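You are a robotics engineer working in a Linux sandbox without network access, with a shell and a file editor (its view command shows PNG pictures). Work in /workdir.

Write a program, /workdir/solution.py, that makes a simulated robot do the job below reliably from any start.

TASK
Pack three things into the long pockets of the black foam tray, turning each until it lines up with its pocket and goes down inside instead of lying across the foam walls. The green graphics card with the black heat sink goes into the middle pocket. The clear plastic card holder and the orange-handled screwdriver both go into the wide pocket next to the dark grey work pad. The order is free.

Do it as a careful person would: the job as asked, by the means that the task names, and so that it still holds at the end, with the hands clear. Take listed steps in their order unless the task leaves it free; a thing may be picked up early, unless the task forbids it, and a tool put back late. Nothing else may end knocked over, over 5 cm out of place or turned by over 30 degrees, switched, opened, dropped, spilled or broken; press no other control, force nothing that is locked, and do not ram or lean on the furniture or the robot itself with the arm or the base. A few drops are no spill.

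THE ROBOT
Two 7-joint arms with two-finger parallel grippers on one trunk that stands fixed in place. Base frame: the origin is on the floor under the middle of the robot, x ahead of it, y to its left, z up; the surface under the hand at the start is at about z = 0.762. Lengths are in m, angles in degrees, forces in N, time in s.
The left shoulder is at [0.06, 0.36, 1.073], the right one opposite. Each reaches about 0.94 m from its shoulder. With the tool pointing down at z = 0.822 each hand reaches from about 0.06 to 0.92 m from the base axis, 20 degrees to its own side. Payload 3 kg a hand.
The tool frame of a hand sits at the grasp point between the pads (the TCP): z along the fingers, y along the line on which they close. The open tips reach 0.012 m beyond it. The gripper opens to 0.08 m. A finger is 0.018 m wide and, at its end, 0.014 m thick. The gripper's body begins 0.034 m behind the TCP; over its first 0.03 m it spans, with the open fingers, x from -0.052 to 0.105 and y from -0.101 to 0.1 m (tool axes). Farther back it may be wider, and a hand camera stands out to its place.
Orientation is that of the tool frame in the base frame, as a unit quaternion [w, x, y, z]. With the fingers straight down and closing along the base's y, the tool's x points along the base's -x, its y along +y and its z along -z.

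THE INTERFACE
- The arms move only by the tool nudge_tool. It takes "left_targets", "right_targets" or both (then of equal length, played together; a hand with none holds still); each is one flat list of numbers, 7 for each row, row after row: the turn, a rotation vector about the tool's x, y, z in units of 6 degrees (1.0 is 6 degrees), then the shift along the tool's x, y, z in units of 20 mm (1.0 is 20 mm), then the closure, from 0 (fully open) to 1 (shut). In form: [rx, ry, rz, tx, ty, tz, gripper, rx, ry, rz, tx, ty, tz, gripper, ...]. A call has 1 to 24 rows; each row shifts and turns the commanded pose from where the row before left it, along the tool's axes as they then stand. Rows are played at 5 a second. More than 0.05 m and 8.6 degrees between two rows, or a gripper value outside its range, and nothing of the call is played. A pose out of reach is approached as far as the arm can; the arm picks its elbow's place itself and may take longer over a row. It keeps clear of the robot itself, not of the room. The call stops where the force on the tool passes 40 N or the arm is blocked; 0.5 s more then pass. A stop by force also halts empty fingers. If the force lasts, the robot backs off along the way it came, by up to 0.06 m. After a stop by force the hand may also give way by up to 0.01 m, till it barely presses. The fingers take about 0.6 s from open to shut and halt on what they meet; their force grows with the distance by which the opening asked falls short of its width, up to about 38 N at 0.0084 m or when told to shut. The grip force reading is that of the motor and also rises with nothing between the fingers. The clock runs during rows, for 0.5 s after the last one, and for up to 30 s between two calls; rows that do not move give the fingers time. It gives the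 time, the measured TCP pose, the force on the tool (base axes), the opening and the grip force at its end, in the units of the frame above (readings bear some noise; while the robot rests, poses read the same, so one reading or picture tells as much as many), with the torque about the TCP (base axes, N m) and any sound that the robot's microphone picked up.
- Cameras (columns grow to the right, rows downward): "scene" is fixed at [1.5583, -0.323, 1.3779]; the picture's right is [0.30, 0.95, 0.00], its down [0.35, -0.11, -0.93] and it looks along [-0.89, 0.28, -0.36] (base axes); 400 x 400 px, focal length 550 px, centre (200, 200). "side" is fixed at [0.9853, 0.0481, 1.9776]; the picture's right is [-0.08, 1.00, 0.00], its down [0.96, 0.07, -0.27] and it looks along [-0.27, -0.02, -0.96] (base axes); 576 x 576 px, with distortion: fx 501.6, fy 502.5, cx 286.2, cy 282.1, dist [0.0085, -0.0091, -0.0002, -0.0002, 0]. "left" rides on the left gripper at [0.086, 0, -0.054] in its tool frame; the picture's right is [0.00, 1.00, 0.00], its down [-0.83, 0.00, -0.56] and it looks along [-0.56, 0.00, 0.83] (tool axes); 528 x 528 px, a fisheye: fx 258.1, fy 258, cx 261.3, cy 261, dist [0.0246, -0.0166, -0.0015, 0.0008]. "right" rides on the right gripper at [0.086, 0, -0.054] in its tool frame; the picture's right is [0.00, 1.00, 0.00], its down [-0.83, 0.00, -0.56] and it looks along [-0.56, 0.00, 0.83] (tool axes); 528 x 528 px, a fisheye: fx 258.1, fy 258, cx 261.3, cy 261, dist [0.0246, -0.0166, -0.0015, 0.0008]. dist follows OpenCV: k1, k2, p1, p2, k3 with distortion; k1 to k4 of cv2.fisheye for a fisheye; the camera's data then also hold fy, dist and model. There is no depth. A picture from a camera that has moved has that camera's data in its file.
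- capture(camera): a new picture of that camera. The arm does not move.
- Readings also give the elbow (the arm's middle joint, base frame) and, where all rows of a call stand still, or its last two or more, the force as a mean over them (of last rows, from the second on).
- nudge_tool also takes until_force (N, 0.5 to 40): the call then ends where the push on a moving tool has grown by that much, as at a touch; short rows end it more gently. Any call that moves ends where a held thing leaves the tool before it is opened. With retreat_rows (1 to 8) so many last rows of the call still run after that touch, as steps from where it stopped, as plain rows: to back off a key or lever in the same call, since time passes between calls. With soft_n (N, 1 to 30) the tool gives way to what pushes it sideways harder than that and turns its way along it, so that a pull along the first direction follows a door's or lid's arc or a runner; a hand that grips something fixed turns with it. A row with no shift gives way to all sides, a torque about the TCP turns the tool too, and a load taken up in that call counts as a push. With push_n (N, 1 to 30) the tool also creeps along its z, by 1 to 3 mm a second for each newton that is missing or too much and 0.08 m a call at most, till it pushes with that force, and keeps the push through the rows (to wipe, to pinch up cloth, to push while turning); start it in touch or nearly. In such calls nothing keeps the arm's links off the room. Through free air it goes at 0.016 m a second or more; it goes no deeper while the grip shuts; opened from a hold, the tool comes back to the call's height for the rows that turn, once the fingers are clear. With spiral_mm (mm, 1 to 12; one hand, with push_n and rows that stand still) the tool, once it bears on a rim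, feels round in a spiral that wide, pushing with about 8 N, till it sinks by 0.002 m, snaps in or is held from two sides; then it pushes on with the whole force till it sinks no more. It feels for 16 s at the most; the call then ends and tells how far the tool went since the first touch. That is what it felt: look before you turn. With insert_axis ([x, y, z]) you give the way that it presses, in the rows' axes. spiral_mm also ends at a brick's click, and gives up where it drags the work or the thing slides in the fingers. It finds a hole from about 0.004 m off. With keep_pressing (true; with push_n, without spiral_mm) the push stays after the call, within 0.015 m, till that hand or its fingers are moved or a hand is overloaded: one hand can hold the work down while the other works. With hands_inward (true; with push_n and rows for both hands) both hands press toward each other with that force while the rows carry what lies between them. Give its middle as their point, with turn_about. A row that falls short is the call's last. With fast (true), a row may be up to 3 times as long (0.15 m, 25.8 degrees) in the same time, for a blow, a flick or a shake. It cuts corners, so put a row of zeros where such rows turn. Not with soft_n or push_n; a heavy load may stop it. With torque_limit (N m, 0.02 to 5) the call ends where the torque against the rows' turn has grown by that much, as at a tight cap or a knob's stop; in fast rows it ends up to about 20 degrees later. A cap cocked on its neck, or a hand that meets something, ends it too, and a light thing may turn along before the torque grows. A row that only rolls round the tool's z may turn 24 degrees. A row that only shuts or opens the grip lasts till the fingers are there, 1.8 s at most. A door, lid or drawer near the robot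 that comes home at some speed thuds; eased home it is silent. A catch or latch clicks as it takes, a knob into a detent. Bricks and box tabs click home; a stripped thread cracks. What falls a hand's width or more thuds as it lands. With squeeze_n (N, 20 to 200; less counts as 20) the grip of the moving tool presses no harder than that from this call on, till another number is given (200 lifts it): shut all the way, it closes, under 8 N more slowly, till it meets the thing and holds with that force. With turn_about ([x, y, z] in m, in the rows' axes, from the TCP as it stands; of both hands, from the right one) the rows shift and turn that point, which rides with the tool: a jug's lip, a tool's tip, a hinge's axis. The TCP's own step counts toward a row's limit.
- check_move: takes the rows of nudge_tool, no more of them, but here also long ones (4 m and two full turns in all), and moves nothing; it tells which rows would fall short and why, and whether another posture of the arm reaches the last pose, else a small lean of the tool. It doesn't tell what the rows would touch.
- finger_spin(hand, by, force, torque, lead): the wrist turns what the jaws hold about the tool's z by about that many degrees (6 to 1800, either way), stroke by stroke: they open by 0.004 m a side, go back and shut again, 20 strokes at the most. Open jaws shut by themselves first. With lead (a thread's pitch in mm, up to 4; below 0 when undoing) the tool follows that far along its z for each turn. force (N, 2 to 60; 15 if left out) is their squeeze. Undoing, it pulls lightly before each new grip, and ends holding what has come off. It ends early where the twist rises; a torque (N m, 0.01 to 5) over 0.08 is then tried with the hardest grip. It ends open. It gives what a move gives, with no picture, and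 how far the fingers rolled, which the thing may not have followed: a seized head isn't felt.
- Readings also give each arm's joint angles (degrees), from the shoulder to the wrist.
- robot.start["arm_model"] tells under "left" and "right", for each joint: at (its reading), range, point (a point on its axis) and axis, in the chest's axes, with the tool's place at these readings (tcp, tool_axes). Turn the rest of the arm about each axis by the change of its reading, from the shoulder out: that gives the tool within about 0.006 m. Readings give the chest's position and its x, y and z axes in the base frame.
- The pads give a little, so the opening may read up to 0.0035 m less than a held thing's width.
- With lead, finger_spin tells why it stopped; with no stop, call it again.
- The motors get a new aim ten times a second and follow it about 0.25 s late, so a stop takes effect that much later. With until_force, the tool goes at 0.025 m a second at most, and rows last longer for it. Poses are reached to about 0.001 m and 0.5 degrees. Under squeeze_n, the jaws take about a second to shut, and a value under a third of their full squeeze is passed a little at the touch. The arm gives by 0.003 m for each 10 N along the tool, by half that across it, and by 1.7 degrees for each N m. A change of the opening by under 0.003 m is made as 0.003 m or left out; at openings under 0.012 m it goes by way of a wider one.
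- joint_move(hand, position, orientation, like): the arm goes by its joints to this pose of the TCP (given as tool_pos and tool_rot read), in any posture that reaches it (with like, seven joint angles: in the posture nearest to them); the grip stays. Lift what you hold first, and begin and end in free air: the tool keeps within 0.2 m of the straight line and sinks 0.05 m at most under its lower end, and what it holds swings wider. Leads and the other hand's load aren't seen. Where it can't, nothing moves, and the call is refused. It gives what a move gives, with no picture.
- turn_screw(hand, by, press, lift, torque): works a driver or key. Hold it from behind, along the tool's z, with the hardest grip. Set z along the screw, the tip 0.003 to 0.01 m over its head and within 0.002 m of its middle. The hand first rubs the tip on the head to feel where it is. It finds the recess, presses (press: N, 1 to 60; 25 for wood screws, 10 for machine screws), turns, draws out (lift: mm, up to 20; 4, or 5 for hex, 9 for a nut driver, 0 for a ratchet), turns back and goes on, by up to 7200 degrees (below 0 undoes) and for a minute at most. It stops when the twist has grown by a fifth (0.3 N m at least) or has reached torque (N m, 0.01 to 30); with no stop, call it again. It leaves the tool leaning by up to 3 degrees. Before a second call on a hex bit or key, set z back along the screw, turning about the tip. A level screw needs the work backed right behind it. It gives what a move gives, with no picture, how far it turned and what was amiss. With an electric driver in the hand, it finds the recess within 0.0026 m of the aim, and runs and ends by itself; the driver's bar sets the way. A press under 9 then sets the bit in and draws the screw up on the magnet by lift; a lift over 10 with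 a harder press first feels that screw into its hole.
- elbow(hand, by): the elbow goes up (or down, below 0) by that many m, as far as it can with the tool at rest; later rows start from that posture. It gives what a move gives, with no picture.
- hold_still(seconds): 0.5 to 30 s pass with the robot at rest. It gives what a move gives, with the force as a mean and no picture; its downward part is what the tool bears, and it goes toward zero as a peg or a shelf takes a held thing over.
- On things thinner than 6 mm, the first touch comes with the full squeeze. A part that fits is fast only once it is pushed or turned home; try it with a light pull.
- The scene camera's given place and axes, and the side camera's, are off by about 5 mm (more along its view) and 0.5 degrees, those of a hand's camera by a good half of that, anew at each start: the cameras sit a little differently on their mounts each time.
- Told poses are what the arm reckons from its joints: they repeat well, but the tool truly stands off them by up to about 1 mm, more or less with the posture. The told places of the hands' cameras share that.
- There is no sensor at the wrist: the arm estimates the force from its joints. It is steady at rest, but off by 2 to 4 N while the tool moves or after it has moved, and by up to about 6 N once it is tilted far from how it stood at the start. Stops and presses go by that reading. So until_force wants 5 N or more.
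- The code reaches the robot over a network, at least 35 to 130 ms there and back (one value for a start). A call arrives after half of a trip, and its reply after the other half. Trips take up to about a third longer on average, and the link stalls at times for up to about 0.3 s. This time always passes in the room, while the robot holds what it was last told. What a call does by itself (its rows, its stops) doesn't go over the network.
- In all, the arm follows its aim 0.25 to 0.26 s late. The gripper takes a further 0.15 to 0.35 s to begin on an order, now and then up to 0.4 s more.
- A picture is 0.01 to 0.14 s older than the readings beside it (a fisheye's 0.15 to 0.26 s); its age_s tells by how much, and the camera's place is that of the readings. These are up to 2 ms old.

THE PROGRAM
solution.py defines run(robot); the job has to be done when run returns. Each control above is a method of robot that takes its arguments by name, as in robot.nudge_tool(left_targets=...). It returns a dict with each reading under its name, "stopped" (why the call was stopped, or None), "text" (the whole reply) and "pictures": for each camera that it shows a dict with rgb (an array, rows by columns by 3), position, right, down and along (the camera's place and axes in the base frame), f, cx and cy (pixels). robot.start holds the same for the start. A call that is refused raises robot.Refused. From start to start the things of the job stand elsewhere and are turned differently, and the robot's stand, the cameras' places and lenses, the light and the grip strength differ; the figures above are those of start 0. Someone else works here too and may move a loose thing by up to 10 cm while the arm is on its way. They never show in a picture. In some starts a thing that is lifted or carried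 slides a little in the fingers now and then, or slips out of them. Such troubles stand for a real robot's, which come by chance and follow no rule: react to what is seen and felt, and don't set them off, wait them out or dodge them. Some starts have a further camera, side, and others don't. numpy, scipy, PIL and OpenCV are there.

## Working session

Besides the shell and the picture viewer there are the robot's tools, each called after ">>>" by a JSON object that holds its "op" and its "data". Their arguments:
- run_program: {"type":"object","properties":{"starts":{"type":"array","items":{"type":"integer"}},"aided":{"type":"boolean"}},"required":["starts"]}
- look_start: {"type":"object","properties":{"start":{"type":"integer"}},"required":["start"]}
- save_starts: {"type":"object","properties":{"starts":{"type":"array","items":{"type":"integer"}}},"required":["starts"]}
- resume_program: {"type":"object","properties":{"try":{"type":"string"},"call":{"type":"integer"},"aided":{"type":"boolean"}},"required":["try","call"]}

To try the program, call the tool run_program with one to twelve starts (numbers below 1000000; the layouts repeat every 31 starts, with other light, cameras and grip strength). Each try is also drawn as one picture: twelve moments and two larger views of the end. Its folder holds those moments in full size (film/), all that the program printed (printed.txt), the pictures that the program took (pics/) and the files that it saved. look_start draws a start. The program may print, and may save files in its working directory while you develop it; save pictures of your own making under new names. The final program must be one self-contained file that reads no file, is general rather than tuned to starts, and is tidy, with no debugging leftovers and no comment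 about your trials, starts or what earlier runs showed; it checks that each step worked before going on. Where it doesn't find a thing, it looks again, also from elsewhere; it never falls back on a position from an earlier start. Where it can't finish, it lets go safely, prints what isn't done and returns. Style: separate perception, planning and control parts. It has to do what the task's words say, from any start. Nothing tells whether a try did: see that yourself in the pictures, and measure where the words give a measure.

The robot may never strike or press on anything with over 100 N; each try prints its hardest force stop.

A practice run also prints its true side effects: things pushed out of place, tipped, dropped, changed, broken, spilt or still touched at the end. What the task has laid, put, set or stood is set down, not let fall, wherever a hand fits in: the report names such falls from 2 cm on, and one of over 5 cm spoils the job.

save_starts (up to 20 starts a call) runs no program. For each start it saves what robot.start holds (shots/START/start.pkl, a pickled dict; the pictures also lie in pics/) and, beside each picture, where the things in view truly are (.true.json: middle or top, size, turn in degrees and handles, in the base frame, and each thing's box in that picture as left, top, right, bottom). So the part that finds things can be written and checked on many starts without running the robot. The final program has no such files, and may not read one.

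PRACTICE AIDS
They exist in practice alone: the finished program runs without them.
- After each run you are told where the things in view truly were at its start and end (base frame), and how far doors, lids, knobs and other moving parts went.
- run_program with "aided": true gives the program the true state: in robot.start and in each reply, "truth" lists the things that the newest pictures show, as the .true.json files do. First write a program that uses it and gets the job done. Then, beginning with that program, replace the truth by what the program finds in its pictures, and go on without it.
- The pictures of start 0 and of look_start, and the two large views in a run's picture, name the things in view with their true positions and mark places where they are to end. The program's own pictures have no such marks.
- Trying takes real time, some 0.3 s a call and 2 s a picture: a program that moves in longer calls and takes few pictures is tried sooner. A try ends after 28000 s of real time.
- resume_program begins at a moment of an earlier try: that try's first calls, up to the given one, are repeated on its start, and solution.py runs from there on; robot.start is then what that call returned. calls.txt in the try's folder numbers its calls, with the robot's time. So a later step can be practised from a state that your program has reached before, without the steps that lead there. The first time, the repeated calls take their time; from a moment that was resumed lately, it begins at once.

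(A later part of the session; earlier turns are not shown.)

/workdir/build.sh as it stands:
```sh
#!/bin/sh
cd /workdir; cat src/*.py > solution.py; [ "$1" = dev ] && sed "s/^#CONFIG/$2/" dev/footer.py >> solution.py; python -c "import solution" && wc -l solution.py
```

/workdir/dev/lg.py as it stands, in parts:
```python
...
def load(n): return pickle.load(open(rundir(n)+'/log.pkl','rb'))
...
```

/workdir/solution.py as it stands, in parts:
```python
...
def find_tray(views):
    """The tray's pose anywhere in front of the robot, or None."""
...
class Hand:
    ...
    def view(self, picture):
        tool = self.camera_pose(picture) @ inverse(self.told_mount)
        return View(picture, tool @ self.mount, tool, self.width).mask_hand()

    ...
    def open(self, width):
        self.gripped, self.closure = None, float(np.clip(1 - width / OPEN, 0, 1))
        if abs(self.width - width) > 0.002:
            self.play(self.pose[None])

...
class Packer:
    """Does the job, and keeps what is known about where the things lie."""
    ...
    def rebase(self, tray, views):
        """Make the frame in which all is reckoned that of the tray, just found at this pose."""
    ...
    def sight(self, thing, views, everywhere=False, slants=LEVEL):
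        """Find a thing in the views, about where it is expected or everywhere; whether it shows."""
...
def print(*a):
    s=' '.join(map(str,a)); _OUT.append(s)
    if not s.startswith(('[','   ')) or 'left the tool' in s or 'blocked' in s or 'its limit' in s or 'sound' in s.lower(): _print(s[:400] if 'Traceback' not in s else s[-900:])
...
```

```bash
cd /workdir && cat dev/footer.py; cat dev/s9.py; cat dev/s8.py; cat dev/lg.py; cat dev/ed.py
```

```text
# ---------------- development only ----------------
import pickle as _pk, time as _tm, traceback as _tb
_LOG=[]; _ST={}; _OUT=[]; _print=print
def print(*a):
    s=' '.join(map(str,a)); _OUT.append(s)
    if not s.startswith(('[','   ')) or 'left the tool' in s or 'blocked' in s or 'its limit' in s or 'sound' in s.lower(): _print(s[:400] if 'Traceback' not in s else s[-900:])
def _d(p): return 'None' if p is None else f"{(p[:3,3]*1000).round(1).tolist()} ypr{Rotation.from_matrix(p[:3,:3]).as_euler('ZYX',degrees=True).round(1).tolist()}"
def _wrap(obj,name,fmt):
    f=obj[name] if isinstance(obj,dict) else getattr(obj,name)
    def g(*a,**k):
        t=_tm.process_time()
        try: r=f(*a,**k)
        except Trouble as e:
            print(f"   !! {name}: {e}"); raise
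        m=fmt(r,*a,**k)
        if m: print(f"[{_ST['r'].get('time_s',0):.0f}s c{_ST['n']}] {name}: {m} ({_tm.process_time()-t:.1f})")
        return r
    if isinstance(obj,dict): obj[name]=g
    else: setattr(obj,name,g)
class _Rob:
    def __init__(s,r): s.r=r; s.start=r.start; s.Refused=r.Refused; _ST['r']=r.start; _ST['n']=0
    def __getattr__(s,n):
        def g(**k):
            r=_drop(s.r,k) if n=='nudge_tool' else None
            r=r or getattr(s.r,n)(**k); _ST['n']+=1
            if n=='capture': _ST['truth']=r.get('truth')
            else:
                _ST['r']=r
                if r.get('stopped'):
                    h=k.get('hand','left' if 'left_targets' in k else 'right')
                    print(f"   stop c{_ST['n']}: {r['stopped'][8:80]} F {r[h+'_contact_force']} w {r[h+'_width']} z {r[h+'_tool_pos'][2]}")
                snd=[l for l in r.get('text','').split('\n') if 'sound' in l.lower()]
                if snd: print('   ',snd)
            return r
        return g
DROP=dict(name=None,n=0); ONLY=None
#CONFIG
_DR=np.random.default_rng()
def _drop(rob,k):
    if not DROP['n'] or _ST.get('thing')!=DROP['name']: return
    side='left' if 'left_targets' in k else 'right'; h=_ST['p'].hands[side]
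    if not h.gripped: return
    if 'mode' not in DROP:
        DROP['mode']=_DR.choice(DROP.get('modes',['cross','cross','cross','high','hover'])); DROP['x']=_DR.uniform(-.11,.03); DROP['z0']=h.pose[2,3]
    rows=np.reshape(k[side+'_targets'],(-1,7)).copy(); p=h.pose
    for i,r in enumerate(rows):
        p0=p; p=p@compose(Rotation.from_rotvec(np.radians(6*r[:3])).as_matrix(),r[3:6]*.02); m=DROP['mode']
        if (m=='cross' and p[0,3]>DROP['x'] and p[2,3]>.89) or (m=='high' and p[2,3]>.91) or (m=='hover' and p[0,3]>0 and p0[2,3]>.9>=p[2,3]):
            rows[i:,6]=1-(h.gripped+.014)/.08; k=dict(k); k[side+'_targets']=rows[:i+4].ravel().tolist(); rob.nudge_tool(**k)
            rob.nudge_tool(**{side+'_targets':[0,0,0,0,0,0,rows[i,6]]*3})
            print('DROP',m,_d(p@inverse(DOWN))); DROP['n']-=1; del DROP['mode']
            return rob.nudge_tool(**{side+'_targets':[0,0,0,0,0,0,1]})
_pack=Packer.pack
def _pk2(s,t):
    _ST['thing']=t.name
    if ONLY and t.name not in ONLY: return
    _pack(s,t)
Packer.pack=_pk2
def _look(v,hand):
    _LOG.append(dict(n=_ST['n'],side=hand.side,picture=v.picture,camera=v.camera,tool=v.tool,width=v.width,frame=hand.arm.frame,truth=_ST.get('truth'),poses={t.name:p for t,p in _ST['p'].poses.items()},gripped=hand.gripped))
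    return f"#{len(_LOG)-1} {hand.side} tool {_d(v.tool@inverse(DOWN))} q {np.degrees(hand.joints).round().tolist()}"
G=globals()
_wrap(Hand,'look',_look)
_wrap(G,'find_tray',lambda r,*a:_d(r)); _wrap(G,'tray_offset',lambda r,v,*d:_d(r)+(f" sc {match(TRAY,[v],r[None],.0012)[0]:.2f}" if r is not None else ''))
_fl=fit_lying; _SC=[]
def fit_lying(*a,**k):
    r=_fl(*a,**k); _SC.append(r); return r
def _sight(r,s,t,v,**k):
    sc=[round(float(x[1]),2) for x in _SC]; _SC.clear()
    if _LOG: _LOG[-1].setdefault('fits',{})[t.name]=(s.poses.get(t),r,max(sc+[0]))
    return f"{t.name} {r} {_d(s.poses.get(t))} {sc}"
_wrap(Packer,'sight',_sight)
_fh=fit_held; _HC=[]
def fit_held(*a,**k):
    r=_fh(*a,**k); _HC.append(round(float(r[1]),2)); return r
def _ch(r,s,h,t,held,v):
    sc=list(_HC); _HC.clear(); _LOG[-1]['held']=(t.name,r); return f"{t.name} change {_d(r@inverse(held))} {sc} w {h.width}"
_wrap(Packer,'check_held',_ch)
_wrap(G,'plan_transfer',lambda r,*a:'None' if r is None else f"{r.side} cost {r.cost:.1f} grasp {_d(r.grasp.pose@inverse(DOWN))} open {r.grasp.opening} spot {_d(r.spot)}")
_wrap(G,'plan_descent',lambda r,t,p,*a:f"cost {p.cost:.1f} thing {_d(p.pose)} tool {_d(p.tool@inverse(DOWN))} swing {None if p.numbers is None else round(p.numbers[5])}")
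_wrap(Hand,'creep',lambda r,h,w,**k:f"{r} short {distance_between(h.pose,w[-1])*1000:.1f} F {h.reading('contact_force').tolist()} w {h.width}" if distance_between(h.pose,w[-1])>0.002 or 'gentle_end' in k else None)
_wrap(G,'rims_offset',lambda r,v:f'{r*1000:.1f}')
_re=Hand.raise_elbow; _pr=plan_route
def plan_route(arm,joints,*a):
    r=_pr(arm,joints,*a); q=joints[None]
    if r:
        for way,_ in r:
            for t in way[1:]: q,_=arm.solve(q,t[None],4)
    _ST['pq']=q[0]; return r
def _raise(h):
    q=h.joints; t=_ST['r']['time_s']; p=h.pose; _re(h)
    if abs(h.joints-q).max()>0 or abs(_ST['pq']-q).max()>.15: print(f"[{t:.0f}s] elbow {h.side} pred {np.degrees(_ST['pq']).round().tolist()} real {np.degrees(q).round().tolist()} sw {h.arm.swivel(q):.0f} -> {np.degrees(h.joints).round().tolist()} sw {h.arm.swivel(h.joints):.0f} dt {_ST['r']['time_s']-t:.1f} moved {distance_between(p,h.pose)*1000:.1f}")
Hand.raise_elbow=_raise
_wrap(Hand,'shut',lambda r,h:f"w {h.width}")
_run=run; _pi=Packer.__init__
def _init(s,r): _ST['p']=s; _pi(s,r)
Packer.__init__=_init
def run(robot):
    try: _run(_Rob(robot))
    except Exception: print(_tb.format_exc())
    finally:
        print('time',_ST['r'].get('time_s'),'calls',_ST['n'],'cpu',round(_tm.process_time())); _pk.dump(_LOG,open('log.pkl','wb')); open('trace.txt','w').write('\n'.join(_OUT))
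from lg import *
import time,re,os
th=TH['card holder']; OLD=th.outline
def model(depth=.002,windows=True,rib=True,rim=False,double=True):
    plate, strip = ((-0.0685, 0.0685), (-0.012, 0.0355)), (-0.0392, -0.019)
    o=ThickOutline(.005).box('pale',*plate,.005,depth=depth,flank=.005)
    if rib: o.line("pale", (0.031, -0.012, 0.0095), (0.031, 0.0355, 0.0095), (1, 0, 0), 0)
    if windows:
        for xs in ((-0.0535, -0.04), (0.04, 0.0535)): o.box("pale", xs, (-0.002, 0.0255), 0.002, hole=True)
    for x,s in zip(strip,(-1,1)):
        o.line('pale',(x,-.038,.044),(x,.033,.018),(s,0,0),.004,(.001,.013))
        if double: o.line('pale',(x,-.038,.044),(x,-.002,.031),(s,0,0),.004,(.001,.007))
    return o.line('pale',(strip[0],-.038,.044),(strip[1],-.038,.044),(0,-1,0),.004)
def data():
    if os.path.exists('hold.pkl'): return pickle.load(open('hold.pkl','rb'))
    D=[]
    for d in sorted(glob.glob('/workdir/runs/01[0-2]_*')):
        if not os.path.exists(d+'/log.pkl'): continue
        L=pickle.load(open(d+'/log.pkl','rb')); k=d.split('/')[-1]
        for i,e in enumerate(L):
            t=[x for x in (e['truth'] or []) if 'holder' in x['name']]
            if not t: continue
            c=apply(e['frame'],np.array([t[0]['centre']]))[0]
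            f=e.get('fits',{}).get('card holder')
            if f and f[1] and np.linalg.norm(apply(f[0],np.array([[0,-.001,.022]]))[0]-c)<.012 and (i%2 or f[0][2,3]>.775 or e['camera'][2,3]>.96):
                D.append((k,i,'pocket' if f[0][2,3]>.775 else 'far' if e['camera'][2,3]>.96 else 'near',f[0],c,{x:e[x] for x in('picture','camera','tool','width','poses')}))
            if e.get('held',[0])[0]=='card holder' and i%2: D.append((k,i,'held',e['held'][1],c,{x:e[x] for x in('picture','camera','tool','width','poses')}))
    pickle.dump(D,open('hold.pkl','wb')); return D
if __name__=='__main__':
  D=data(); from collections import Counter; print(Counter(d[2] for d in D))
  M={'old':OLD,'solid':model(windows=False,rib=False),'full':model(),'full1':model(.001),'full1s':model(.001,double=False)}
  res={}
  for kind in ('near','far','pocket','held'):
    for k,i,kd,p,c,e in [d for d in D if d[2]==kind][::2][:22]:
      v=V(e); terr=Terrain([(TH['screwdriver'],e['poses']['screwdriver'])]) if kind=='pocket' else BARE_STATION
      for n,o in M.items():
        th.outline=o
        if kind=='held':
            q,sc=fit_held(th,v,p); q=e['tool']@q; fs=0
        else:
            q,sc=best_fit(th,[v],terr,[p])
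            g=[x for x in guess_lying(th,[v],terr,*(p[:2,3:]+(-.14,.14)),LEVEL)]
            fits=[fit_lying(th,[v],terr,x,9) for x in g]
            fs=max([s for x,s in fits if distance_between(x,q)>.02 or degrees_between(x,q)>30]+[0])
        res.setdefault((kind,n),[]).append((sc,fs,*(1000*(inverse(q)[:3,:3]@(apply(q,np.array([[0,-.001,.022]]))[0]-c)))))
    for n in M:
        r=np.array(res[kind,n]); print(kind,n,len(r),'score',r[:,0].min().round(2),np.median(r[:,0]).round(2),'false',np.median(r[:,1]).round(2),r[:,1].max().round(2),'margin',(r[:,0]-r[:,1]).min().round(2),'err',r[:,2:].mean(0),r[:,2:].std(0),flush=True)
from lg import *
import time,re
th=TH['card holder']
class Solid(Outline):
    def __init__(s,*a,**k): super().__init__(*a,**k); s.flanks=np.zeros((0,3))
    def side(s,a,b,normal,fa,fb=None,depth=1.):
        n=len(s.points); s.line('pale',a,b,normal,depth); n=len(s.points)-n
        s.flanks=np.vstack([s.flanks,np.linspace(fa,fa if fb is None else fb,n)]); return s
def solid(depth=.002,sp=.005):
    o=Solid(sp)
    for y,s in ((-.012,-1),(.0355,1)): o.side((-.0685,y,.005),(.0685,y,.005),(0,s,0),(0,0,.005),depth=depth)
    for s in (-1,1): o.side((s*.0685,-.012,.005),(s*.0685,.0355,.005),(s,0,0),(0,0,.005),depth=depth)
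    for x,s in ((-.0392,-1),(-.019,1)):
        o.side((x,-.038,.044),(x,.033,.018),(s,0,0),(0,0,.001),(0,0,.013),depth=.004)
        o.side((x,-.038,.044),(x,.0,.030),(s,0,0),(0,0,.001),(0,0,.007),depth=.004)
    o.side((-.0392,-.038,.044),(-.019,-.038,.044),(0,-1,.3),(0,0,.001),depth=.004)
    return o
_r=View.responses
def responses(self,outline,poses,scale,every=1):
    if not isinstance(outline,Solid): return _r(self,outline,poses,scale,every)
    seen=np.float32(inverse(self.camera)@poses)
    p,n,f,cues=(np.float32(a[::every]) for a in (outline.points,outline.normals,outline.flanks,outline.cues)); cues=outline.cues[::every]
    p,n,f=apply(seen,p),n@np.swapaxes(seen[:,:3,:3],1,2),f@np.swapaxes(seen[:,:3,:3],1,2)
    f=f*-np.sign((p*n).sum(-1,keepdims=True)*(p*f).sum(-1,keepdims=True))
    d=np.cross(n,f); d/=np.linalg.norm(d,axis=-1,keepdims=True)+1e-12
    p=p+f; r=p/np.linalg.norm(p,axis=-1,keepdims=True)
    m=np.cross(d,r); w=np.linalg.norm(m,axis=-1,keepdims=True)+1e-9
    m=m/w*np.sign((m*(n+f*200)).sum(-1,keepdims=True))
    blur=.5*scale*self.picture['f']/np.linalg.norm(seen[:,:3,3],axis=1).mean()
    step=self.sample(p-np.minimum(scale,outline.depths[::every])[:,None]*m,cues,blur)-self.sample(p+scale*m,cues,blur)
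    return np.minimum(1,1.3*w[...,0])*step/np.sqrt(1+step*step)
View.responses=responses
def first(r):
    tr=open(rundir(r)+'/trace.txt').read()
    return int(re.search(r'look: #(\d+)',tr[tr.rindex('DROP'):]).group(1))
if __name__=='__main__':
  S=solid(); out={}; ims=[]
  for r,inits in (('16.21',[(0,-61,0)]),('16.10',[(-10,-60,0)]),('15.3',list(itertools.product((-130,-110,-90,-70),(-60,-45),(-80,-60,-40))))):
    L=load(r); i=first(r); vs=[V(L[j]) for j in range(i,i+4)]
    t=[x for x in L[i]['truth'] if 'holder' in x['name']][0]
    c=apply(L[i]['frame'],np.array([t['centre']]))[0]; mid=np.array([0,-.001,.022])
    fits=[refine(S,vs,compose(turn('ZYX',y)[:3,:3],c-turn('ZYX',y)[:3,:3]@mid),(.004,.004,.004,6,6,6),(.005,.003,.002,.0015)) for y in inits*(3 if len(inits)==1 else 1)]
    p,sc=max(fits,key=lambda f:f[1]); out[r]=p
    print(r,desc(p),round(sc,2),desc(BARE_STATION.lay(th,p)))
    for o in (th.outline,S): print('   ',[round(float(refine(o,[V(L[j])],p,(.001,.001,0,0,0,1),(.003,.0018))[1]),2) for j in range(i,i+10)])
    ims+=[show(L[j],1.25,fits=[('card holder',p)]) for j in range(i,i+3)]
  pickle.dump(out,open('trueposes.pkl','wb')); sheet(ims)
from t1 import *
import cam,glob
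np.set_printoptions(precision=2,suppress=True,linewidth=170)
TH={t.name:t for t in (graphics_card(),screwdriver(),card_holder())}
def rundir(n):
    n=str(n); r,_,st=n.partition('.')
    return glob.glob(f'/workdir/runs/{int(r):03d}_start{st or "*"}')[0]
def load(n): return pickle.load(open(rundir(n)+'/log.pkl','rb'))
def V(e): return View(e['picture'],e['camera'],e['tool'],e['width']).mask_hand()
def desc(p): return f"{(p[:3,3]*1000).round(1)} ypr{Rotation.from_matrix(p[:3,:3]).as_euler('ZYX',degrees=True).round(1)}"
def err(a,b):
    d=inverse(b)@a; return np.r_[d[:3,3]*1000,np.degrees(Rotation.from_matrix(d[:3,:3]).as_rotvec())]
def show(e,k=1.5,mark=True,fits=None,crop=None):
    v=V(e); im=cv2.resize(e['picture']['rgb'],None,fx=k,fy=k,interpolation=cv2.INTER_CUBIC)
    if fits is None:
        fits=[(n,f[0]) for n,f in e.get('fits',{}).items() if f[0] is not None]
        if 'held' in e: fits.append((e['held'][0],e['tool']@e['held'][1]))
    if mark:
        for n,p in fits: im=draw(v,TH[n].outline,p,k,im)
    return im[:int(440*k)]
def sheet(ims,cols=3):
    while len(ims)%cols: ims.append(ims[0]*0)
    cam.save('m.png',np.vstack([np.hstack(ims[i:i+cols]) for i in range(0,len(ims),cols)]))
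if __name__=='__main__':
    ims=[]
    for a in sys.argv[1:]:
        r,ids=a.split(':'); L=load(r)
        for i in ids.split(','):
            im=show(L[int(i.rstrip('n'))],1.25,not i.endswith('n')); cv2.putText(im,f'{r}:{i}',(5,20),0,.6,(255,255,0),1); ims.append(im)
    sheet(ims,min(3,len(ims)))
def sub(f,*pairs):
    f='/workdir/'+f; s=open(f).read()
    for a,b in pairs:
        assert a in s,(f,a)
        s=s.replace(a,b)
    open(f,'w').write(s)
def between(f,a,b,new):
    f='/workdir/'+f; s=open(f).read(); i=s.index(a); j=s.index(b,i); open(f,'w').write(s[:i]+new+s[j:])
```

```bash
cd /workdir && ./build.sh dev && grep -n "^DROP\|^#CONFIG" solution.py; du -sh runs; df -h /workdir | tail -1
```

```text
1676 solution.py
1610:DROP=dict(name=None,n=0); ONLY=None
2.0G	runs
/dev/vda        252G  3.8G   78G   5% /
```

>>> {"op": "run_program", "data": {"starts": [100,101,102,103,104,105,106,107,108,109,110,111]}}

```text
start 100: the program ran to its end; ended at 249 s after 92 calls; force stops 0; side effects: none; picture: runs/017_start100/film.png
truly, at the start (base frame, m): graphics card middle [0.583, 0.057, 0.77], turned -135.0 degrees; foam tray cable pocket top [0.746, -0.459, 0.777], turned -135.0 degrees; cross screwdriver middle [0.869, -0.199, 0.871], turned -47.0 degrees; foam tray screw pocket top [0.847, -0.357, 0.777], turned -135.0 degrees; clear card holder middle [0.703, 0.222, 0.784], turned -45.0 degrees; side panel middle [0.599, -0.499, 0.935], turned 45.0 degrees; wide drive power plug middle [0.643, -0.377, 0.78], turned 52.0 degrees; data plug middle [0.708, -0.365, 0.78], turned 50.0 degrees; drive power cable middle [0.694, -0.425, 0.779]; card slot cover middle [0.894, -0.052, 0.921], turned -132.0 degrees; narrow supply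 plug middle [0.746, -0.433, 0.78], turned -46.0 degrees; data plug middle [0.774, -0.472, 0.78], turned -10.0 degrees; data cable middle [0.782, -0.477, 0.779]; fan lead middle [0.844, -0.313, 0.778]; power supply fan rotor middle [1.055, 0.114, 0.963], turned to 0.0 degrees (shut 0.0, open 360.0)
truly, at the end (base frame, m): graphics card middle [0.611, -0.327, 0.788], turned 133.0 degrees; foam tray cable pocket top [0.746, -0.459, 0.777], turned -135.0 degrees; cross screwdriver middle [0.731, -0.289, 0.788], turned 136.0 degrees; foam tray screw pocket top [0.847, -0.357, 0.777], turned -135.0 degrees; clear card holder middle [0.73, -0.234, 0.805], turned -136.0 degrees; side panel middle [0.599, -0.499, 0.935], turned 45.0 degrees
truly, parts that move: power supply fan rotor turns from 0 (shut) to 360 (open) degrees: 0 at the start, 0 to 0 on the way, 0 at the end; fan rotor turns from 0 (shut) to 360 (open) degrees: -0 at the start, -0 to -0 on the way, -0 at the end; processor fan rotor turns from 0 (shut) to 360 (open) degrees: -0 at the start, -0 to -0 on the way, -0 at the end
All three things are packed.
time 249.4 calls 92 cpu 59

start 101: the program ran to its end; ended at 269 s after 106 calls; force stops 0; side effects: none; picture: runs/017_start101/film.png
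truly, at the start (base frame, m): graphics card middle [0.618, 0.092, 0.77], turned -135.0 degrees; foam tray cable pocket top [0.781, -0.423, 0.777], turned -135.0 degrees; cross screwdriver middle [0.904, -0.164, 0.871], turned -47.0 degrees; foam tray screw pocket top [0.883, -0.322, 0.777], turned -135.0 degrees; clear card holder middle [0.696, 0.228, 0.784], turned -13.0 degrees; side panel middle [0.634, -0.464, 0.935], turned 45.0 degrees; wide drive power plug middle [0.678, -0.341, 0.78], turned 52.0 degrees
truly, at the end (base frame, m): graphics card middle [0.646, -0.295, 0.788], turned 136.0 degrees; foam tray cable pocket top [0.781, -0.423, 0.777], turned -135.0 degrees; cross screwdriver middle [0.788, -0.238, 0.792], turned -57.0 degrees; foam tray screw pocket top [0.883, -0.322, 0.777], turned -135.0 degrees; clear card holder middle [0.854, -0.282, 0.801], turned -138.0 degrees; side panel middle [0.634, -0.464, 0.935], turned 45.0 degrees
truly, parts that move: fan rotor turns from 0 (shut) to 360 (open) degrees: -0 at the start, -0 to -0 on the way, -0 at the end; processor fan rotor turns from 0 (shut) to 360 (open) degrees: -0 at the start, -0 to -0 on the way, -0 at the end
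   stop c57: in row 11 (left hand): the held thing left the tool; the commanded pose  F [-0.1, 2.1, 0.3] w 0.0 z 0.8429
Trouble with the card holder: it has slipped.
   stop c72: in row 8 (left hand): the held thing left the tool; the commanded pose i F [1.0, 1.6, 1.3] w 0.0 z 0.8239
Trouble with the card holder: it has slipped.
All three things are packed.
time 269.3 calls 106 cpu 66

start 102: the program ran to its end; ended at 239 s after 89 calls; force stops 0; side effects: none; picture: runs/017_start102/film.png
truly, at the start (base frame, m): graphics card middle [0.654, 0.128, 0.77], turned -135.0 degrees; foam tray cable pocket top [0.816, -0.388, 0.777], turned -135.0 degrees; cross screwdriver middle [0.94, -0.128, 0.871], turned -47.0 degrees; foam tray screw pocket top [0.918, -0.286, 0.777], turned -135.0 degrees; clear card holder middle [0.791, 0.181, 0.784], turned -52.0 degrees; side panel middle [0.67, -0.429, 0.935], turned 45.0 degrees; wide drive power plug middle [0.713, -0.306, 0.78], turned 52.0 degrees; drive power cable middle [0.765, -0.354, 0.779]; data plug middle [0.779, -0.294, 0.78], turned 50.0 degrees; card slot cover middle [0.965, 0.019, 0.921], turned -132.0 degrees; narrow supply plug middle [0.817, -0.363, 0.78], turned -46.0 degrees
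truly, at the end (base frame, m): graphics card middle [0.677, -0.26, 0.788], turned 134.0 degrees; foam tray cable pocket top [0.816, -0.388, 0.777], turned -135.0 degrees; cross screwdriver middle [0.859, -0.195, 0.79], turned -34.0 degrees; foam tray screw pocket top [0.918, -0.286, 0.777], turned -135.0 degrees; clear card holder middle [0.858, -0.235, 0.812], turned -138.0 degrees; side panel middle [0.67, -0.429, 0.935], turned 45.0 degrees
truly, parts that move: fan rotor turns from 0 (shut) to 360 (open) degrees: -0 at the start, -0 to -0 on the way, -0 at the end; processor fan rotor turns from 0 (shut) to 360 (open) degrees: -0 at the start, -0 to -0 on the way, -0 at the end
All three things are packed.
time 239.1 calls 89 cpu 59

start 103: the program ran to its end; ended at 343 s after 96 calls; force stops 0; side effects: none; picture: runs/017_start103/film.png
truly, at the start (base frame, m): graphics card middle [0.583, 0.128, 0.77], turned -135.0 degrees; foam tray cable pocket top [0.746, -0.388, 0.777], turned -135.0 degrees; cross screwdriver middle [0.869, -0.129, 0.871], turned -47.0 degrees; foam tray screw pocket top [0.847, -0.286, 0.777], turned -135.0 degrees; clear card holder middle [0.706, 0.309, 0.784], turned 139.0 degrees; side panel middle [0.599, -0.429, 0.935], turned 45.0 degrees; card slot cover middle [0.894, 0.019, 0.921], turned -132.0 degrees; wide drive power plug middle [0.643, -0.306, 0.78], turned 52.0 degrees; drive power cable middle [0.694, -0.354, 0.779]; data plug middle [0.708, -0.294, 0.78], turned 50.0 degrees; power supply fan rotor middle [1.055, 0.185, 0.963], turned to 0.0 degrees (shut 0.0, open 360.0)
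truly, at the end (base frame, m): graphics card middle [0.607, -0.262, 0.788], turned 134.0 degrees; foam tray cable pocket top [0.746, -0.388, 0.777], turned -135.0 degrees; cross screwdriver middle [0.779, -0.175, 0.793], turned -41.0 degrees; foam tray screw pocket top [0.847, -0.286, 0.777], turned -135.0 degrees; clear card holder middle [0.791, -0.236, 0.803], turned 45.0 degrees; side panel middle [0.599, -0.429, 0.935], turned 45.0 degrees
truly, parts that move: power supply fan rotor turns from 0 (shut) to 360 (open) degrees: 0 at the start, 0 to 0 on the way, 0 at the end; fan rotor turns from 0 (shut) to 360 (open) degrees: -0 at the start, -0 to -0 on the way, -0 at the end; processor fan rotor turns from 0 (shut) to 360 (open) degrees: -0 at the start, -0 to -0 on the way, -0 at the end
All three things are packed.
time 343.1 calls 96 cpu 68

start 104: the program did not end by itself; ended at 0 s after 0 calls; force stops 0; side effects: none; picture: runs/017_start104/film.png
truly, at the start (base frame, m): graphics card middle [0.618, 0.092, 0.77], turned -135.0 degrees; foam tray cable pocket top [0.781, -0.423, 0.777], turned -135.0 degrees; cross screwdriver middle [0.904, -0.164, 0.871], turned -47.0 degrees; foam tray screw pocket top [0.883, -0.322, 0.777], turned -135.0 degrees; clear card holder middle [0.727, 0.283, 0.784], turned 132.0 degrees; side panel middle [0.634, -0.464, 0.935], turned 45.0 degrees; wide drive power plug middle [0.678, -0.341, 0.78], turned 52.0 degrees; drive power cable middle [0.73, -0.389, 0.779]; data plug middle [0.744, -0.33, 0.78], turned 50.0 degrees; narrow supply plug middle [0.782, -0.398, 0.78], turned -46.0 degrees; data plug middle [0.81, -0.436, 0.78], turned -10.0 degrees; data cable middle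 [0.817, -0.441, 0.779]; card slot cover middle [0.93, -0.017, 0.921], turned -132.0 degrees; fan lead middle [0.879, -0.277, 0.778]
truly, at the end (base frame, m): graphics card middle [0.618, 0.092, 0.77], turned -135.0 degrees; foam tray cable pocket top [0.781, -0.423, 0.777], turned -135.0 degrees; cross screwdriver middle [0.904, -0.164, 0.871], turned -47.0 degrees; foam tray screw pocket top [0.883, -0.322, 0.777], turned -135.0 degrees; clear card holder middle [0.727, 0.283, 0.784], turned 132.0 degrees; side panel middle [0.634, -0.464, 0.935], turned 45.0 degrees; wide drive power plug middle [0.678, -0.341, 0.78], turned 52.0 degrees; drive power cable middle [0.73, -0.389, 0.779]; data plug middle [0.744, -0.33, 0.78], turned 50.0 degrees; narrow supply plug middle [0.782, -0.398, 0.78], turned -46.0 degrees; data plug middle [0.81, -0.436, 0.78], turned -10.0 degrees; data cable middle [0.817, -0.441, 0.779]; card slot cover middle [0.93, -0.017, 0.921], turned -132.0 degrees; fan lead middle [0.879, -0.277, 0.778]

start 105: the program did not end by itself; ended at 0 s after 0 calls; force stops 0; side effects: none; picture: runs/017_start105/film.png
truly, at the start (base frame, m): graphics card middle [0.618, 0.163, 0.77], turned -135.0 degrees; foam tray cable pocket top [0.781, -0.352, 0.777], turned -135.0 degrees; cross screwdriver middle [0.904, -0.093, 0.871], turned -47.0 degrees; foam tray screw pocket top [0.882, -0.251, 0.777], turned -135.0 degrees; clear card holder middle [0.814, 0.226, 0.784], turned 153.0 degrees; side panel middle [0.634, -0.393, 0.935], turned 45.0 degrees; wide drive power plug middle [0.678, -0.271, 0.78], turned 52.0 degrees; data plug middle [0.744, -0.259, 0.78], turned 50.0 degrees; drive power cable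 middle [0.73, -0.319, 0.779]; narrow supply plug middle [0.782, -0.327, 0.78], turned -46.0 degrees; card slot cover middle [0.93, 0.054, 0.921], turned -132.0 degrees; fan plug middle [0.808, -0.135, 0.78], turned 42.0 degrees; data plug middle [0.81, -0.366, 0.78], turned -10.0 degrees; data cable middle [0.817, -0.371, 0.779]
truly, at the end (base frame, m): graphics card middle [0.618, 0.163, 0.77], turned -135.0 degrees; foam tray cable pocket top [0.781, -0.352, 0.777], turned -135.0 degrees; cross screwdriver middle [0.904, -0.093, 0.871], turned -47.0 degrees; foam tray screw pocket top [0.882, -0.251, 0.777], turned -135.0 degrees; clear card holder middle [0.814, 0.226, 0.784], turned 153.0 degrees; side panel middle [0.634, -0.393, 0.935], turned 45.0 degrees; wide drive power plug middle [0.678, -0.271, 0.78], turned 52.0 degrees; data plug middle [0.744, -0.259, 0.78], turned 50.0 degrees; drive power cable middle [0.73, -0.319, 0.779]; narrow supply plug middle [0.782, -0.327, 0.78], turned -46.0 degrees; card slot cover middle [0.93, 0.054, 0.921], turned -132.0 degrees; fan plug middle [0.808, -0.135, 0.78], turned 42.0 degrees; data plug middle [0.81, -0.366, 0.78], turned -10.0 degrees; data cable middle [0.817, -0.371, 0.779]

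start 106: the program ran to its end; ended at 361 s after 109 calls; force stops 0; side effects: none; picture: runs/017_start106/film.png
truly, at the start (base frame, m): graphics card middle [0.618, 0.092, 0.77], turned -135.0 degrees; foam tray cable pocket top [0.781, -0.423, 0.777], turned -135.0 degrees; cross screwdriver middle [0.904, -0.164, 0.871], turned -47.0 degrees; foam tray screw pocket top [0.883, -0.322, 0.777], turned -135.0 degrees; clear card holder middle [0.772, 0.212, 0.784], turned 78.0 degrees; side panel middle [0.634, -0.464, 0.935], turned 45.0 degrees; card slot cover middle [0.93, -0.017, 0.921], turned -132.0 degrees; wide drive power plug middle [0.678, -0.341, 0.78], turned 52.0 degrees; data plug middle [0.744, -0.33, 0.78], turned 50.0 degrees; drive power cable middle [0.73, -0.389, 0.779]
truly, at the end (base frame, m): graphics card middle [0.645, -0.299, 0.788], turned 135.0 degrees; foam tray cable pocket top [0.781, -0.423, 0.777], turned -135.0 degrees; cross screwdriver middle [0.796, -0.231, 0.792], turned -47.0 degrees; foam tray screw pocket top [0.883, -0.322, 0.777], turned -135.0 degrees; clear card holder middle [0.86, -0.3, 0.82], turned -136.0 degrees; side panel middle [0.634, -0.464, 0.935], turned 45.0 degrees
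truly, parts that move: fan rotor turns from 0 (shut) to 360 (open) degrees: -0 at the start, -0 to -0 on the way, -0 at the end; processor fan rotor turns from 0 (shut) to 360 (open) degrees: -0 at the start, -0 to -0 on the way, -0 at the end; power supply fan rotor turns from 0 (shut) to 360 (open) degrees: 0 at the start, 0 to 0 on the way, 0 at the end
   stop c60: in row 14 (left hand): the held thing left the tool; the commanded pose  F [-0.4, 0.0, -0.6] w 0.0 z 0.8567
Trouble with the card holder: it has slipped.
All three things are packed.
time 360.9 calls 109 cpu 65

start 107: the program ran to its end; ended at 202 s after 73 calls; force stops 0; side effects: none; picture: runs/017_start107/film.png
truly, at the start (base frame, m): graphics card middle [0.583, 0.057, 0.77], turned -135.0 degrees; foam tray cable pocket top [0.746, -0.459, 0.777], turned -135.0 degrees; cross screwdriver middle [0.869, -0.199, 0.871], turned -47.0 degrees; foam tray screw pocket top [0.847, -0.357, 0.777], turned -135.0 degrees; clear card holder middle [0.705, 0.16, 0.784], turned -75.0 degrees; side panel middle [0.599, -0.499, 0.935], turned 45.0 degrees; wide drive power plug middle [0.643, -0.377, 0.78], turned 52.0 degrees; drive power cable middle [0.694, -0.425, 0.779]; card slot cover middle [0.894, -0.052, 0.921], turned -132.0 degrees; data plug middle [0.708, -0.365, 0.78], turned 50.0 degrees; narrow supply plug middle [0.746, -0.433, 0.78], turned -46.0 degrees
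truly, at the end (base frame, m): graphics card middle [0.613, -0.328, 0.788], turned 135.0 degrees; foam tray cable pocket top [0.746, -0.459, 0.777], turned -135.0 degrees; cross screwdriver middle [0.764, -0.268, 0.79], turned -42.0 degrees; foam tray screw pocket top [0.847, -0.357, 0.777], turned -135.0 degrees; clear card holder middle [0.822, -0.339, 0.806], turned -134.0 degrees; side panel middle [0.599, -0.499, 0.935], turned 45.0 degrees
truly, parts that move: fan rotor turns from 0 (shut) to 360 (open) degrees: -0 at the start, -0 to -0 on the way, -0 at the end; processor fan rotor turns from 0 (shut) to 360 (open) degrees: -0 at the start, -0 to -0 on the way, -0 at the end; power supply fan rotor turns from 0 (shut) to 360 (open) degrees: 0 at the start, 0 to 0 on the way, 0 at the end
All three things are packed.
time 201.5 calls 73 cpu 56

start 108: the program ran to its end; ended at 234 s after 90 calls; force stops 0; side effects: none; picture: runs/017_start108/film.png
truly, at the start (base frame, m): graphics card middle [0.654, 0.128, 0.77], turned -135.0 degrees; foam tray cable pocket top [0.816, -0.388, 0.777], turned -135.0 degrees; cross screwdriver middle [0.94, -0.128, 0.871], turned -47.0 degrees; foam tray screw pocket top [0.918, -0.286, 0.777], turned -135.0 degrees; clear card holder middle [0.84, 0.235, 0.784], turned -128.0 degrees; side panel middle [0.67, -0.429, 0.935], turned 45.0 degrees; wide drive power plug middle [0.713, -0.306, 0.78], turned 52.0 degrees
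truly, at the end (base frame, m): graphics card middle [0.682, -0.266, 0.788], turned 135.0 degrees; foam tray cable pocket top [0.816, -0.388, 0.777], turned -135.0 degrees; cross screwdriver middle [0.824, -0.203, 0.79], turned -53.0 degrees; foam tray screw pocket top [0.918, -0.286, 0.777], turned -135.0 degrees; clear card holder middle [0.878, -0.248, 0.809], turned -138.0 degrees; side panel middle [0.67, -0.429, 0.935], turned 45.0 degrees
truly, parts that move: fan rotor turns from 0 (shut) to 360 (open) degrees: -0 at the start, -0 to -0 on the way, -0 at the end; processor fan rotor turns from 0 (shut) to 360 (open) degrees: -0 at the start, -0 to -0 on the way, -0 at the end; power supply fan rotor turns from 0 (shut) to 360 (open) degrees: 0 at the start, 0 to 0 on the way, 0 at the end
All three things are packed.
time 233.6 calls 90 cpu 56

start 109: the program ran to its end; ended at 321 s after 93 calls; force stops 0; side effects: none; picture: runs/017_start109/film.png
truly, at the start (base frame, m): graphics card middle [0.654, 0.128, 0.77], turned -135.0 degrees; foam tray cable pocket top [0.816, -0.388, 0.777], turned -135.0 degrees; cross screwdriver middle [0.94, -0.129, 0.871], turned -47.0 degrees; foam tray screw pocket top [0.918, -0.286, 0.777], turned -135.0 degrees; clear card holder middle [0.855, 0.271, 0.784], turned 17.0 degrees; side panel middle [0.67, -0.429, 0.935], turned 45.0 degrees; wide drive power plug middle [0.713, -0.306, 0.78], turned 52.0 degrees; drive power cable middle [0.765, -0.354, 0.779]; data plug middle [0.779, -0.294, 0.78], turned 50.0 degrees
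truly, at the end (base frame, m): graphics card middle [0.677, -0.26, 0.788], turned 134.0 degrees; foam tray cable pocket top [0.816, -0.388, 0.777], turned -135.0 degrees; cross screwdriver middle [0.841, -0.187, 0.788], turned -48.0 degrees; foam tray screw pocket top [0.918, -0.286, 0.777], turned -135.0 degrees; clear card holder middle [0.874, -0.255, 0.805], turned -138.0 degrees; side panel middle [0.67, -0.429, 0.935], turned 45.0 degrees
truly, parts that move: fan rotor turns from 0 (shut) to 360 (open) degrees: -0 at the start, -0 to -0 on the way, -0 at the end; processor fan rotor turns from 0 (shut) to 360 (open) degrees: -0 at the start, -0 to -0 on the way, -0 at the end; power supply fan rotor turns from 0 (shut) to 360 (open) degrees: 0 at the start, 0 to 0 on the way, 0 at the end
All three things are packed.
time 321.1 calls 93 cpu 55

start 110: the program ran to its end; ended at 304 s after 123 calls; force stops 0; side effects: none; picture: runs/017_start110/film.png
truly, at the start (base frame, m): graphics card middle [0.583, 0.057, 0.77], turned -135.0 degrees; foam tray cable pocket top [0.746, -0.458, 0.777], turned -135.0 degrees; cross screwdriver middle [0.869, -0.199, 0.871], turned -47.0 degrees; foam tray screw pocket top [0.847, -0.357, 0.777], turned -135.0 degrees; clear card holder middle [0.779, 0.163, 0.784], turned 105.0 degrees; side panel middle [0.599, -0.499, 0.935], turned 45.0 degrees; wide drive power plug middle [0.643, -0.377, 0.78], turned 52.0 degrees
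truly, at the end (base frame, m): graphics card middle [0.615, -0.325, 0.788], turned 134.0 degrees; foam tray cable pocket top [0.746, -0.458, 0.777], turned -135.0 degrees; cross screwdriver middle [0.749, -0.251, 0.788], turned 131.0 degrees; foam tray screw pocket top [0.847, -0.357, 0.777], turned -135.0 degrees; clear card holder middle [0.869, -0.393, 0.825], turned -146.0 degrees; side panel middle [0.599, -0.499, 0.935], turned 45.0 degrees
truly, parts that move: fan rotor turns from 0 (shut) to 360 (open) degrees: -0 at the start, -0 to -0 on the way, -0 at the end; processor fan rotor turns from 0 (shut) to 360 (open) degrees: -0 at the start, -0 to -0 on the way, -0 at the end; power supply fan rotor turns from 0 (shut) to 360 (open) degrees: 0 at the start, 0 to 0 on the way, 0 at the end
Trouble with the card holder: it does not go down.
All three things are packed.
time 304.1 calls 123 cpu 68

start 111: the program ran to its end; ended at 181 s after 72 calls; force stops 0; side effects: none; picture: runs/017_start111/film.png
truly, at the start (base frame, m): graphics card middle [0.654, 0.057, 0.77], turned -135.0 degrees; foam tray cable pocket top [0.816, -0.458, 0.777], turned -135.0 degrees; cross screwdriver middle [0.94, -0.199, 0.871], turned -47.0 degrees; foam tray screw pocket top [0.918, -0.357, 0.777], turned -135.0 degrees; clear card holder middle [0.802, 0.08, 0.784], turned -136.0 degrees; side panel middle [0.67, -0.499, 0.935], turned 45.0 degrees; wide drive power plug middle [0.714, -0.377, 0.78], turned 52.0 degrees; data plug middle [0.779, -0.365, 0.78], turned 50.0 degrees; drive power cable middle [0.765, -0.425, 0.779]; narrow supply plug middle [0.817, -0.433, 0.78], turned -46.0 degrees; fan plug middle [0.843, -0.241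, 0.78], turned 42.0 degrees; data plug middle [0.845, -0.471, 0.78], turned -10.0 degrees; data cable middle [0.852, -0.476, 0.779]; fan lead middle [0.914, -0.313, 0.778]
truly, at the end (base frame, m): graphics card middle [0.677, -0.332, 0.788], turned 134.0 degrees; foam tray cable pocket top [0.816, -0.458, 0.777], turned -135.0 degrees; cross screwdriver middle [0.83, -0.26, 0.79], turned -44.0 degrees; foam tray screw pocket top [0.918, -0.357, 0.777], turned -135.0 degrees; clear card holder middle [0.889, -0.315, 0.811], turned -139.0 degrees; side panel middle [0.67, -0.499, 0.935], turned 45.0 degrees
truly, parts that move: fan rotor turns from 0 (shut) to 360 (open) degrees: -0 at the start, -0 to -0 on the way, -0 at the end; processor fan rotor turns from 0 (shut) to 360 (open) degrees: -0 at the start, -0 to -0 on the way, -0 at the end; power supply fan rotor turns from 0 (shut) to 360 (open) degrees: 0 at the start, 0 to 0 on the way, 0 at the end
All three things are packed.
time 181.2 calls 72 cpu 44
```

```bash
cd /workdir && for s in 104 105 110; do echo == $s; ls -la runs/017_start$s; cat runs/017_start$s/printed.txt | head -20; head -5 runs/017_start$s/calls.txt; done; free -m; dmesg 2>/dev/null | tail -5; ulimit -a | grep -i "mem\|cpu"; ps aux --sort=-rss | head -5
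```

```text
== 104
total 796
drwxr-xr-x  4 agent agent   4096 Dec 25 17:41 .
drwxr-xr-x 77 agent agent   4096 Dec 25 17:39 ..
drwxr-xr-x  2 agent agent   4096 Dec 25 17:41 film
-rw-r--r--  1 agent agent 708185 Jan  1  1970 film.png
drwxr-xr-x  2 agent agent   4096 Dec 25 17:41 pics
-rw-r--r--  1 agent agent      0 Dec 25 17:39 printed.txt
-rw-r--r--  1 agent agent  87352 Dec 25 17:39 solution.py
== 105
total 804
drwxr-xr-x  4 agent agent   4096 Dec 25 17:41 .
drwxr-xr-x 77 agent agent   4096 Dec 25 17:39 ..
drwxr-xr-x  2 agent agent   4096 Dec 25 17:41 film
-rw-r--r--  1 agent agent 714736 Jan  1  1970 film.png
drwxr-xr-x  2 agent agent   4096 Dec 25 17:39 pics
-rw-r--r--  1 agent agent      0 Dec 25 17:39 printed.txt
-rw-r--r--  1 agent agent  87352 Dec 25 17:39 solution.py
== 110
total 20044
drwxr-xr-x  4 agent agent     4096 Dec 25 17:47 .
drwxr-xr-x 77 agent agent     4096 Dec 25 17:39 ..
-rw-r--r--  1 agent agent     2595 Jan  1  1970 calls.txt
drwxr-xr-x  2 agent agent     4096 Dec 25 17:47 film
-rw-r--r--  1 agent agent  1123798 Jan  1  1970 film.png
-rw-r--r--  1 agent agent 19264036 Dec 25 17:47 log.pkl
drwxr-xr-x  2 agent agent     4096 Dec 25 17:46 pics
-rw-r--r--  1 agent agent      108 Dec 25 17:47 printed.txt
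-rw-r--r--  1 agent agent    87352 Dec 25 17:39 solution.py
-rw-r--r--  1 agent agent    13415 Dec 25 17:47 trace.txt
Trouble with the card holder: it does not go down.
All three things are packed.
time 304.1 calls 123 cpu 68
1 23.5 s nudge_tool
2 25.0 s elbow
3 28.0 s nudge_tool
4 30.2 s nudge_tool
5 30.2 s capture
               total        used        free      shared  buff/cache   available
Mem:            3984         403        3142          13         662        3581
Swap:              0           0           0
max locked memory           (kbytes, -l) 8192
max memory size             (kbytes, -m) unlimited
cpu time                   (seconds, -t) unlimited
virtual memory              (kbytes, -v) unlimited
USER       PID %CPU %MEM    VSZ   RSS TTY      STAT START   TIME COMMAND
root         1  0.5  0.3  67192 14548 ?        S<Ll 14:59   0:57 /process_api --firecracker-init --addr 0.0.0.0:2024 --max-ws-buffer-size 32768 --block-local-connections --log-vsock-port 5002 --control-vsock-port 5001 --listen-vsock-port 2024 --tcp-readiness-only --auth-required
agent    22547  0.0  0.1   7112  4184 ?        R    17:47   0:00 ps aux --sort=-rss
agent    22548  0.0  0.0   7696  3232 ?        S    17:47   0:00 head -5head: cannot open 'runs/017_start104/calls.txt' for reading: No such file or directory
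head: cannot open 'runs/017_start105/calls.txt' for reading: No such file or directory
```

```bash
cd /workdir && sed -n '/card holder True/,$p' runs/017_start110/trace.txt | cut -c1-220 | tail -50
```

```text
[228s c83] check_held: card holder change [0.3, 0.0, 0.4] ypr[0.0, -0.8, -0.0] [0.4, 0.41, 0.4] w 0.0192 (0.2)
[235s c86] look: #16 right tool [285.7, -7.7, 918.4] ypr[92.1, 2.3, -6.4] q [-8.0, 56.0, 14.0, 56.0, -20.0, 67.0, -40.0] (0.0)
[235s c86] check_held: card holder change [-0.1, -0.0, -0.3] ypr[0.0, 0.7, -0.0] [0.51, 0.51, 0.51] w 0.0192 (0.1)
[235s c86] rims_offset: 0.3 (0.0)
[236s c87] plan_descent: cost 3.6 thing [316.6, -1.6, 787.9] ypr[1.5, -7.0, -4.2] tool [283.6, -7.7, 819.7] ypr[91.0, 4.3, -7.0] swing 0 (0.0)
   stop c88: in row 19 (right hand): the force on the tool changed by as much as was  F [-0.9, 0.2, -0.3] w 0.0192 z 0.8367
   stop c89: in row 4 (right hand): the force on the tool changed by as much as was a F [-1.5, 1.1, 0.7] w 0.0192 z 0.8365
[242s c89] creep: False short 16.4 F [-1.5, 1.1, 0.7] w 0.0192 (0.0)
[247s c91] look: #17 right tool [284.2, -7.8, 917.1] ypr[90.9, 4.5, -7.0] q [-6.0, 58.0, 12.0, 53.0, -20.0, 69.0, -38.0] (0.0)
[247s c91] check_held: card holder change [0.3, -0.1, -0.3] ypr[0.0, -0.3, -0.0] [0.51, 0.41, 0.5] w 0.0192 (0.1)
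[247s c91] rims_offset: -0.7 (0.0)
[248s c92] plan_descent: cost 6.4 thing [322.9, -0.9, 788.4] ypr[0.5, -8.2, -2.6] tool [289.1, -7.1, 818.9] ypr[90.1, 3.0, -8.3] swing 0 (0.0)
   stop c93: in row 10 (right hand): the force on the tool changed by as much as was  F [-1.1, -0.6, 0.0] w 0.0195 z 0.8859
   stop c94: in row 3 (right hand): the force on the tool changed by as much as was a F [-0.3, -0.5, -1.8] w 0.0195 z 0.8869
[252s c94] creep: False short 67.5 F [-0.3, -0.5, -1.8] w 0.0195 (0.0)
[254s c96] look: #18 right tool [289.8, -7.0, 918.0] ypr[89.8, 2.8, -8.3] q [-6.0, 57.0, 12.0, 55.0, -20.0, 66.0, -37.0] (0.0)
[254s c96] check_held: card holder change [0.9, -0.9, -0.8] ypr[0.0, 0.0, 0.0] [0.5, 0.49, 0.5] w 0.0192 (0.1)
[254s c96] rims_offset: -0.2 (0.0)
[256s c97] plan_descent: cost 6.4 thing [318.3, -0.3, 786.4] ypr[1.0, -6.7, -2.4] tool [284.7, -6.0, 816.9] ypr[90.6, 2.9, -6.7] swing 0 (0.0)
   stop c98: in row 19 (right hand): the force on the tool changed by as much as was  F [0.2, -0.2, -1.1] w 0.0192 z 0.8357
   stop c99: in row 3 (right hand): the force on the tool changed by as much as was a F [-0.3, -0.2, -1.4] w 0.0192 z 0.8355
[261s c99] creep: False short 18.1 F [-0.3, -0.2, -1.4] w 0.0192 (0.0)
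[266s c101] look: #19 right tool [286.0, -7.2, 916.2] ypr[90.7, 2.9, -6.8] q [-6.0, 57.0, 12.0, 55.0, -18.0, 67.0, -39.0] (0.0)
[266s c101] check_held: card holder change [-0.2, 0.3, 0.1] ypr[0.0, 0.1, -0.0] [0.53, 0.52, 0.52] w 0.0192 (0.2)
[266s c101] rims_offset: 0.1 (0.0)
[267s c102] plan_descent: cost 6.3 thing [319.2, -2.0, 785.9] ypr[-1.4, -6.5, -2.0] tool [285.7, -6.7, 816.6] ypr[88.3, 2.4, -6.5] swing 0 (0.0)
   stop c103: in row 10 (right hand): the force on the tool changed by as much as was  F [-1.1, -1.0, -0.4] w 0.0192 z 0.8852
   stop c104: in row 3 (right hand): the force on the tool changed by as much as was a F [-1.2, -1.2, -0.4] w 0.0195 z 0.8857
[271s c104] creep: False short 68.6 F [-1.2, -1.2, -0.4] w 0.0195 (0.0)
[273s c106] look: #20 right tool [285.7, -5.0, 914.8] ypr[89.2, 2.3, -5.5] q [-6.0, 58.0, 12.0, 53.0, -17.0, 69.0, -38.0] (0.0)
[273s c106] check_held: card holder change [0.7, -0.4, 0.3] ypr[0.0, -1.5, 0.0] [0.51, 0.42, 0.38] w 0.0195 (0.1)
[273s c106] rims_offset: -0.4 (0.0)
[275s c107] plan_descent: cost 6.3 thing [319.5, -1.2, 784.9] ypr[-1.3, -6.6, -0.1] tool [285.5, -6.5, 815.5] ypr[88.5, 1.9, -6.6] swing 0 (0.0)
   stop c108: in row 9 (right hand): the force on the tool changed by as much as was a F [-2.8, -2.5, 0.8] w 0.0192 z 0.8842
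   stop c109: in row 3 (right hand): the force on the tool changed by as much as was a F [-0.7, -1.4, 0.0] w 0.0195 z 0.8837
[278s c109] creep: False short 67.7 F [-0.7, -1.4, 0.0] w 0.0195 (0.0)
Trouble with the card holder: it does not go down.
[281s c111] shut: w 0.0195 (0.0)
   stop c112: in row 9 (right hand): the force on the tool changed by as much as was a F [-2.1, -2.1, -1.1] w 0.0195 z 0.8858
   stop c113: in row 4 (right hand): the force on the tool changed by as much as was a F [-2.5, -1.1, -1.5] w 0.0195 z 0.8844
[285s c113] creep: False short 66.7 F [-2.5, -1.1, -1.5] w 0.0195 (0.0)
[293s c118] look: #21 right tool [265.6, -33.5, 997.9] ypr[29.9, -15.2, -0.1] q [-3.0, 35.0, 3.0, 84.0, -7.0, 47.0, 19.0] (0.0)
[293s c118] sight: card holder True [316.5, -6.9, 798.0] ypr[-11.7, -14.3, 5.8] [0.44, 0.38, 0.41, 0.28, 0.38, 0.25, 0.48, 0.4, 0.38, 0.31, 0.38, 0.24, 0.9, 0.64, 0.43, 0.91, 0.89] (1.0)
[296s c120] look: #22 right tool [114.6, -83.0, 989.2] ypr[14.7, 0.2, 0.2] q [1.0, 17.0, 4.0, 108.0, -1.0, 55.0, 36.0] (0.0)
[296s c120] sight: graphics card True [83.9, -138.5, 777.0] ypr[177.7, 0.0, 0.0] [0.51, 0.24, 0.51, 0.28, 0.24, 0.19, 0.51, 0.51, 0.51, 0.51] (0.6)
[296s c120] sight: screwdriver True [185.5, 1.8, 792.6] ypr[176.6, 2.5, 0.0] [0.67, 0.45, 0.46, 0.67, 0.45, 0.28, 0.67, 0.67, 0.67, 0.67] (0.4)
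[296s c120] sight: card holder True [320.8, -7.8, 794.9] ypr[-10.2, -14.5, 3.5] [0.49, 0.41, 0.33, 0.38, 0.31, 0.47, 0.37, 0.34, 0.32, 0.41, 0.38, 0.23, 0.81, 0.81, 0.48, 0.81, 0.81] (0.8)
[303s] elbow right pred [0.0, -54.0, -9.0, 149.0, -7.0, 84.0, -4.0] real [0.0, -54.0, -9.0, 149.0, -7.0, 84.0, -4.0] sw 13 -> [0.0, -54.0, -9.0, 149.0, -7.0, 84.0, -4.0] sw 13 dt 0.9 moved 0.2
All three things are packed.
time 304.1 calls 123 cpu 68
```

```bash
cd /workdir/dev && python lg.py 17.110:16n,17n,21n,22n,18n,21 && cat > mem.py <<'E'
import sys,pickle,resource,time
sys.path.insert(0,'/workdir')
def rss(t): print(t, resource.getrusage(resource.RUSAGE_SELF).ru_maxrss//1024,'MB',round(time.process_time(),1),flush=True)
import solution as S
rss('import')
class R:
    start=pickle.load(open('/workdir/shots/3/start.pkl','rb'))
    class Refused(Exception): pass
p=S.Packer(R()); rss('packer')
views=[h.view(p.first_pictures[s]) for s,h in p.hands.items()]; rss('views')
tray=S.find_tray(views); rss('tray')
p.rebase(tray,views)
for t in p.things: p.sight(t,views); rss(t.name)
E
python mem.py
```

```text
import 170 MB 0.6
packer 188 MB 1.3
views 188 MB 1.3Traceback (most recent call last):
  File "/workdir/dev/mem.py", line 11, in <module>
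    tray=S.find_tray(views); rss('tray')
  File "/workdir/solution.py", line 1590, in g
    if m: print(f"[{_ST['r'].get('time_s',0):.0f}s c{_ST['n']}] {name}: {m} ({_tm.process_time()-t:.1f})")
                    ~~~^^^^^
KeyError: 'r'
```

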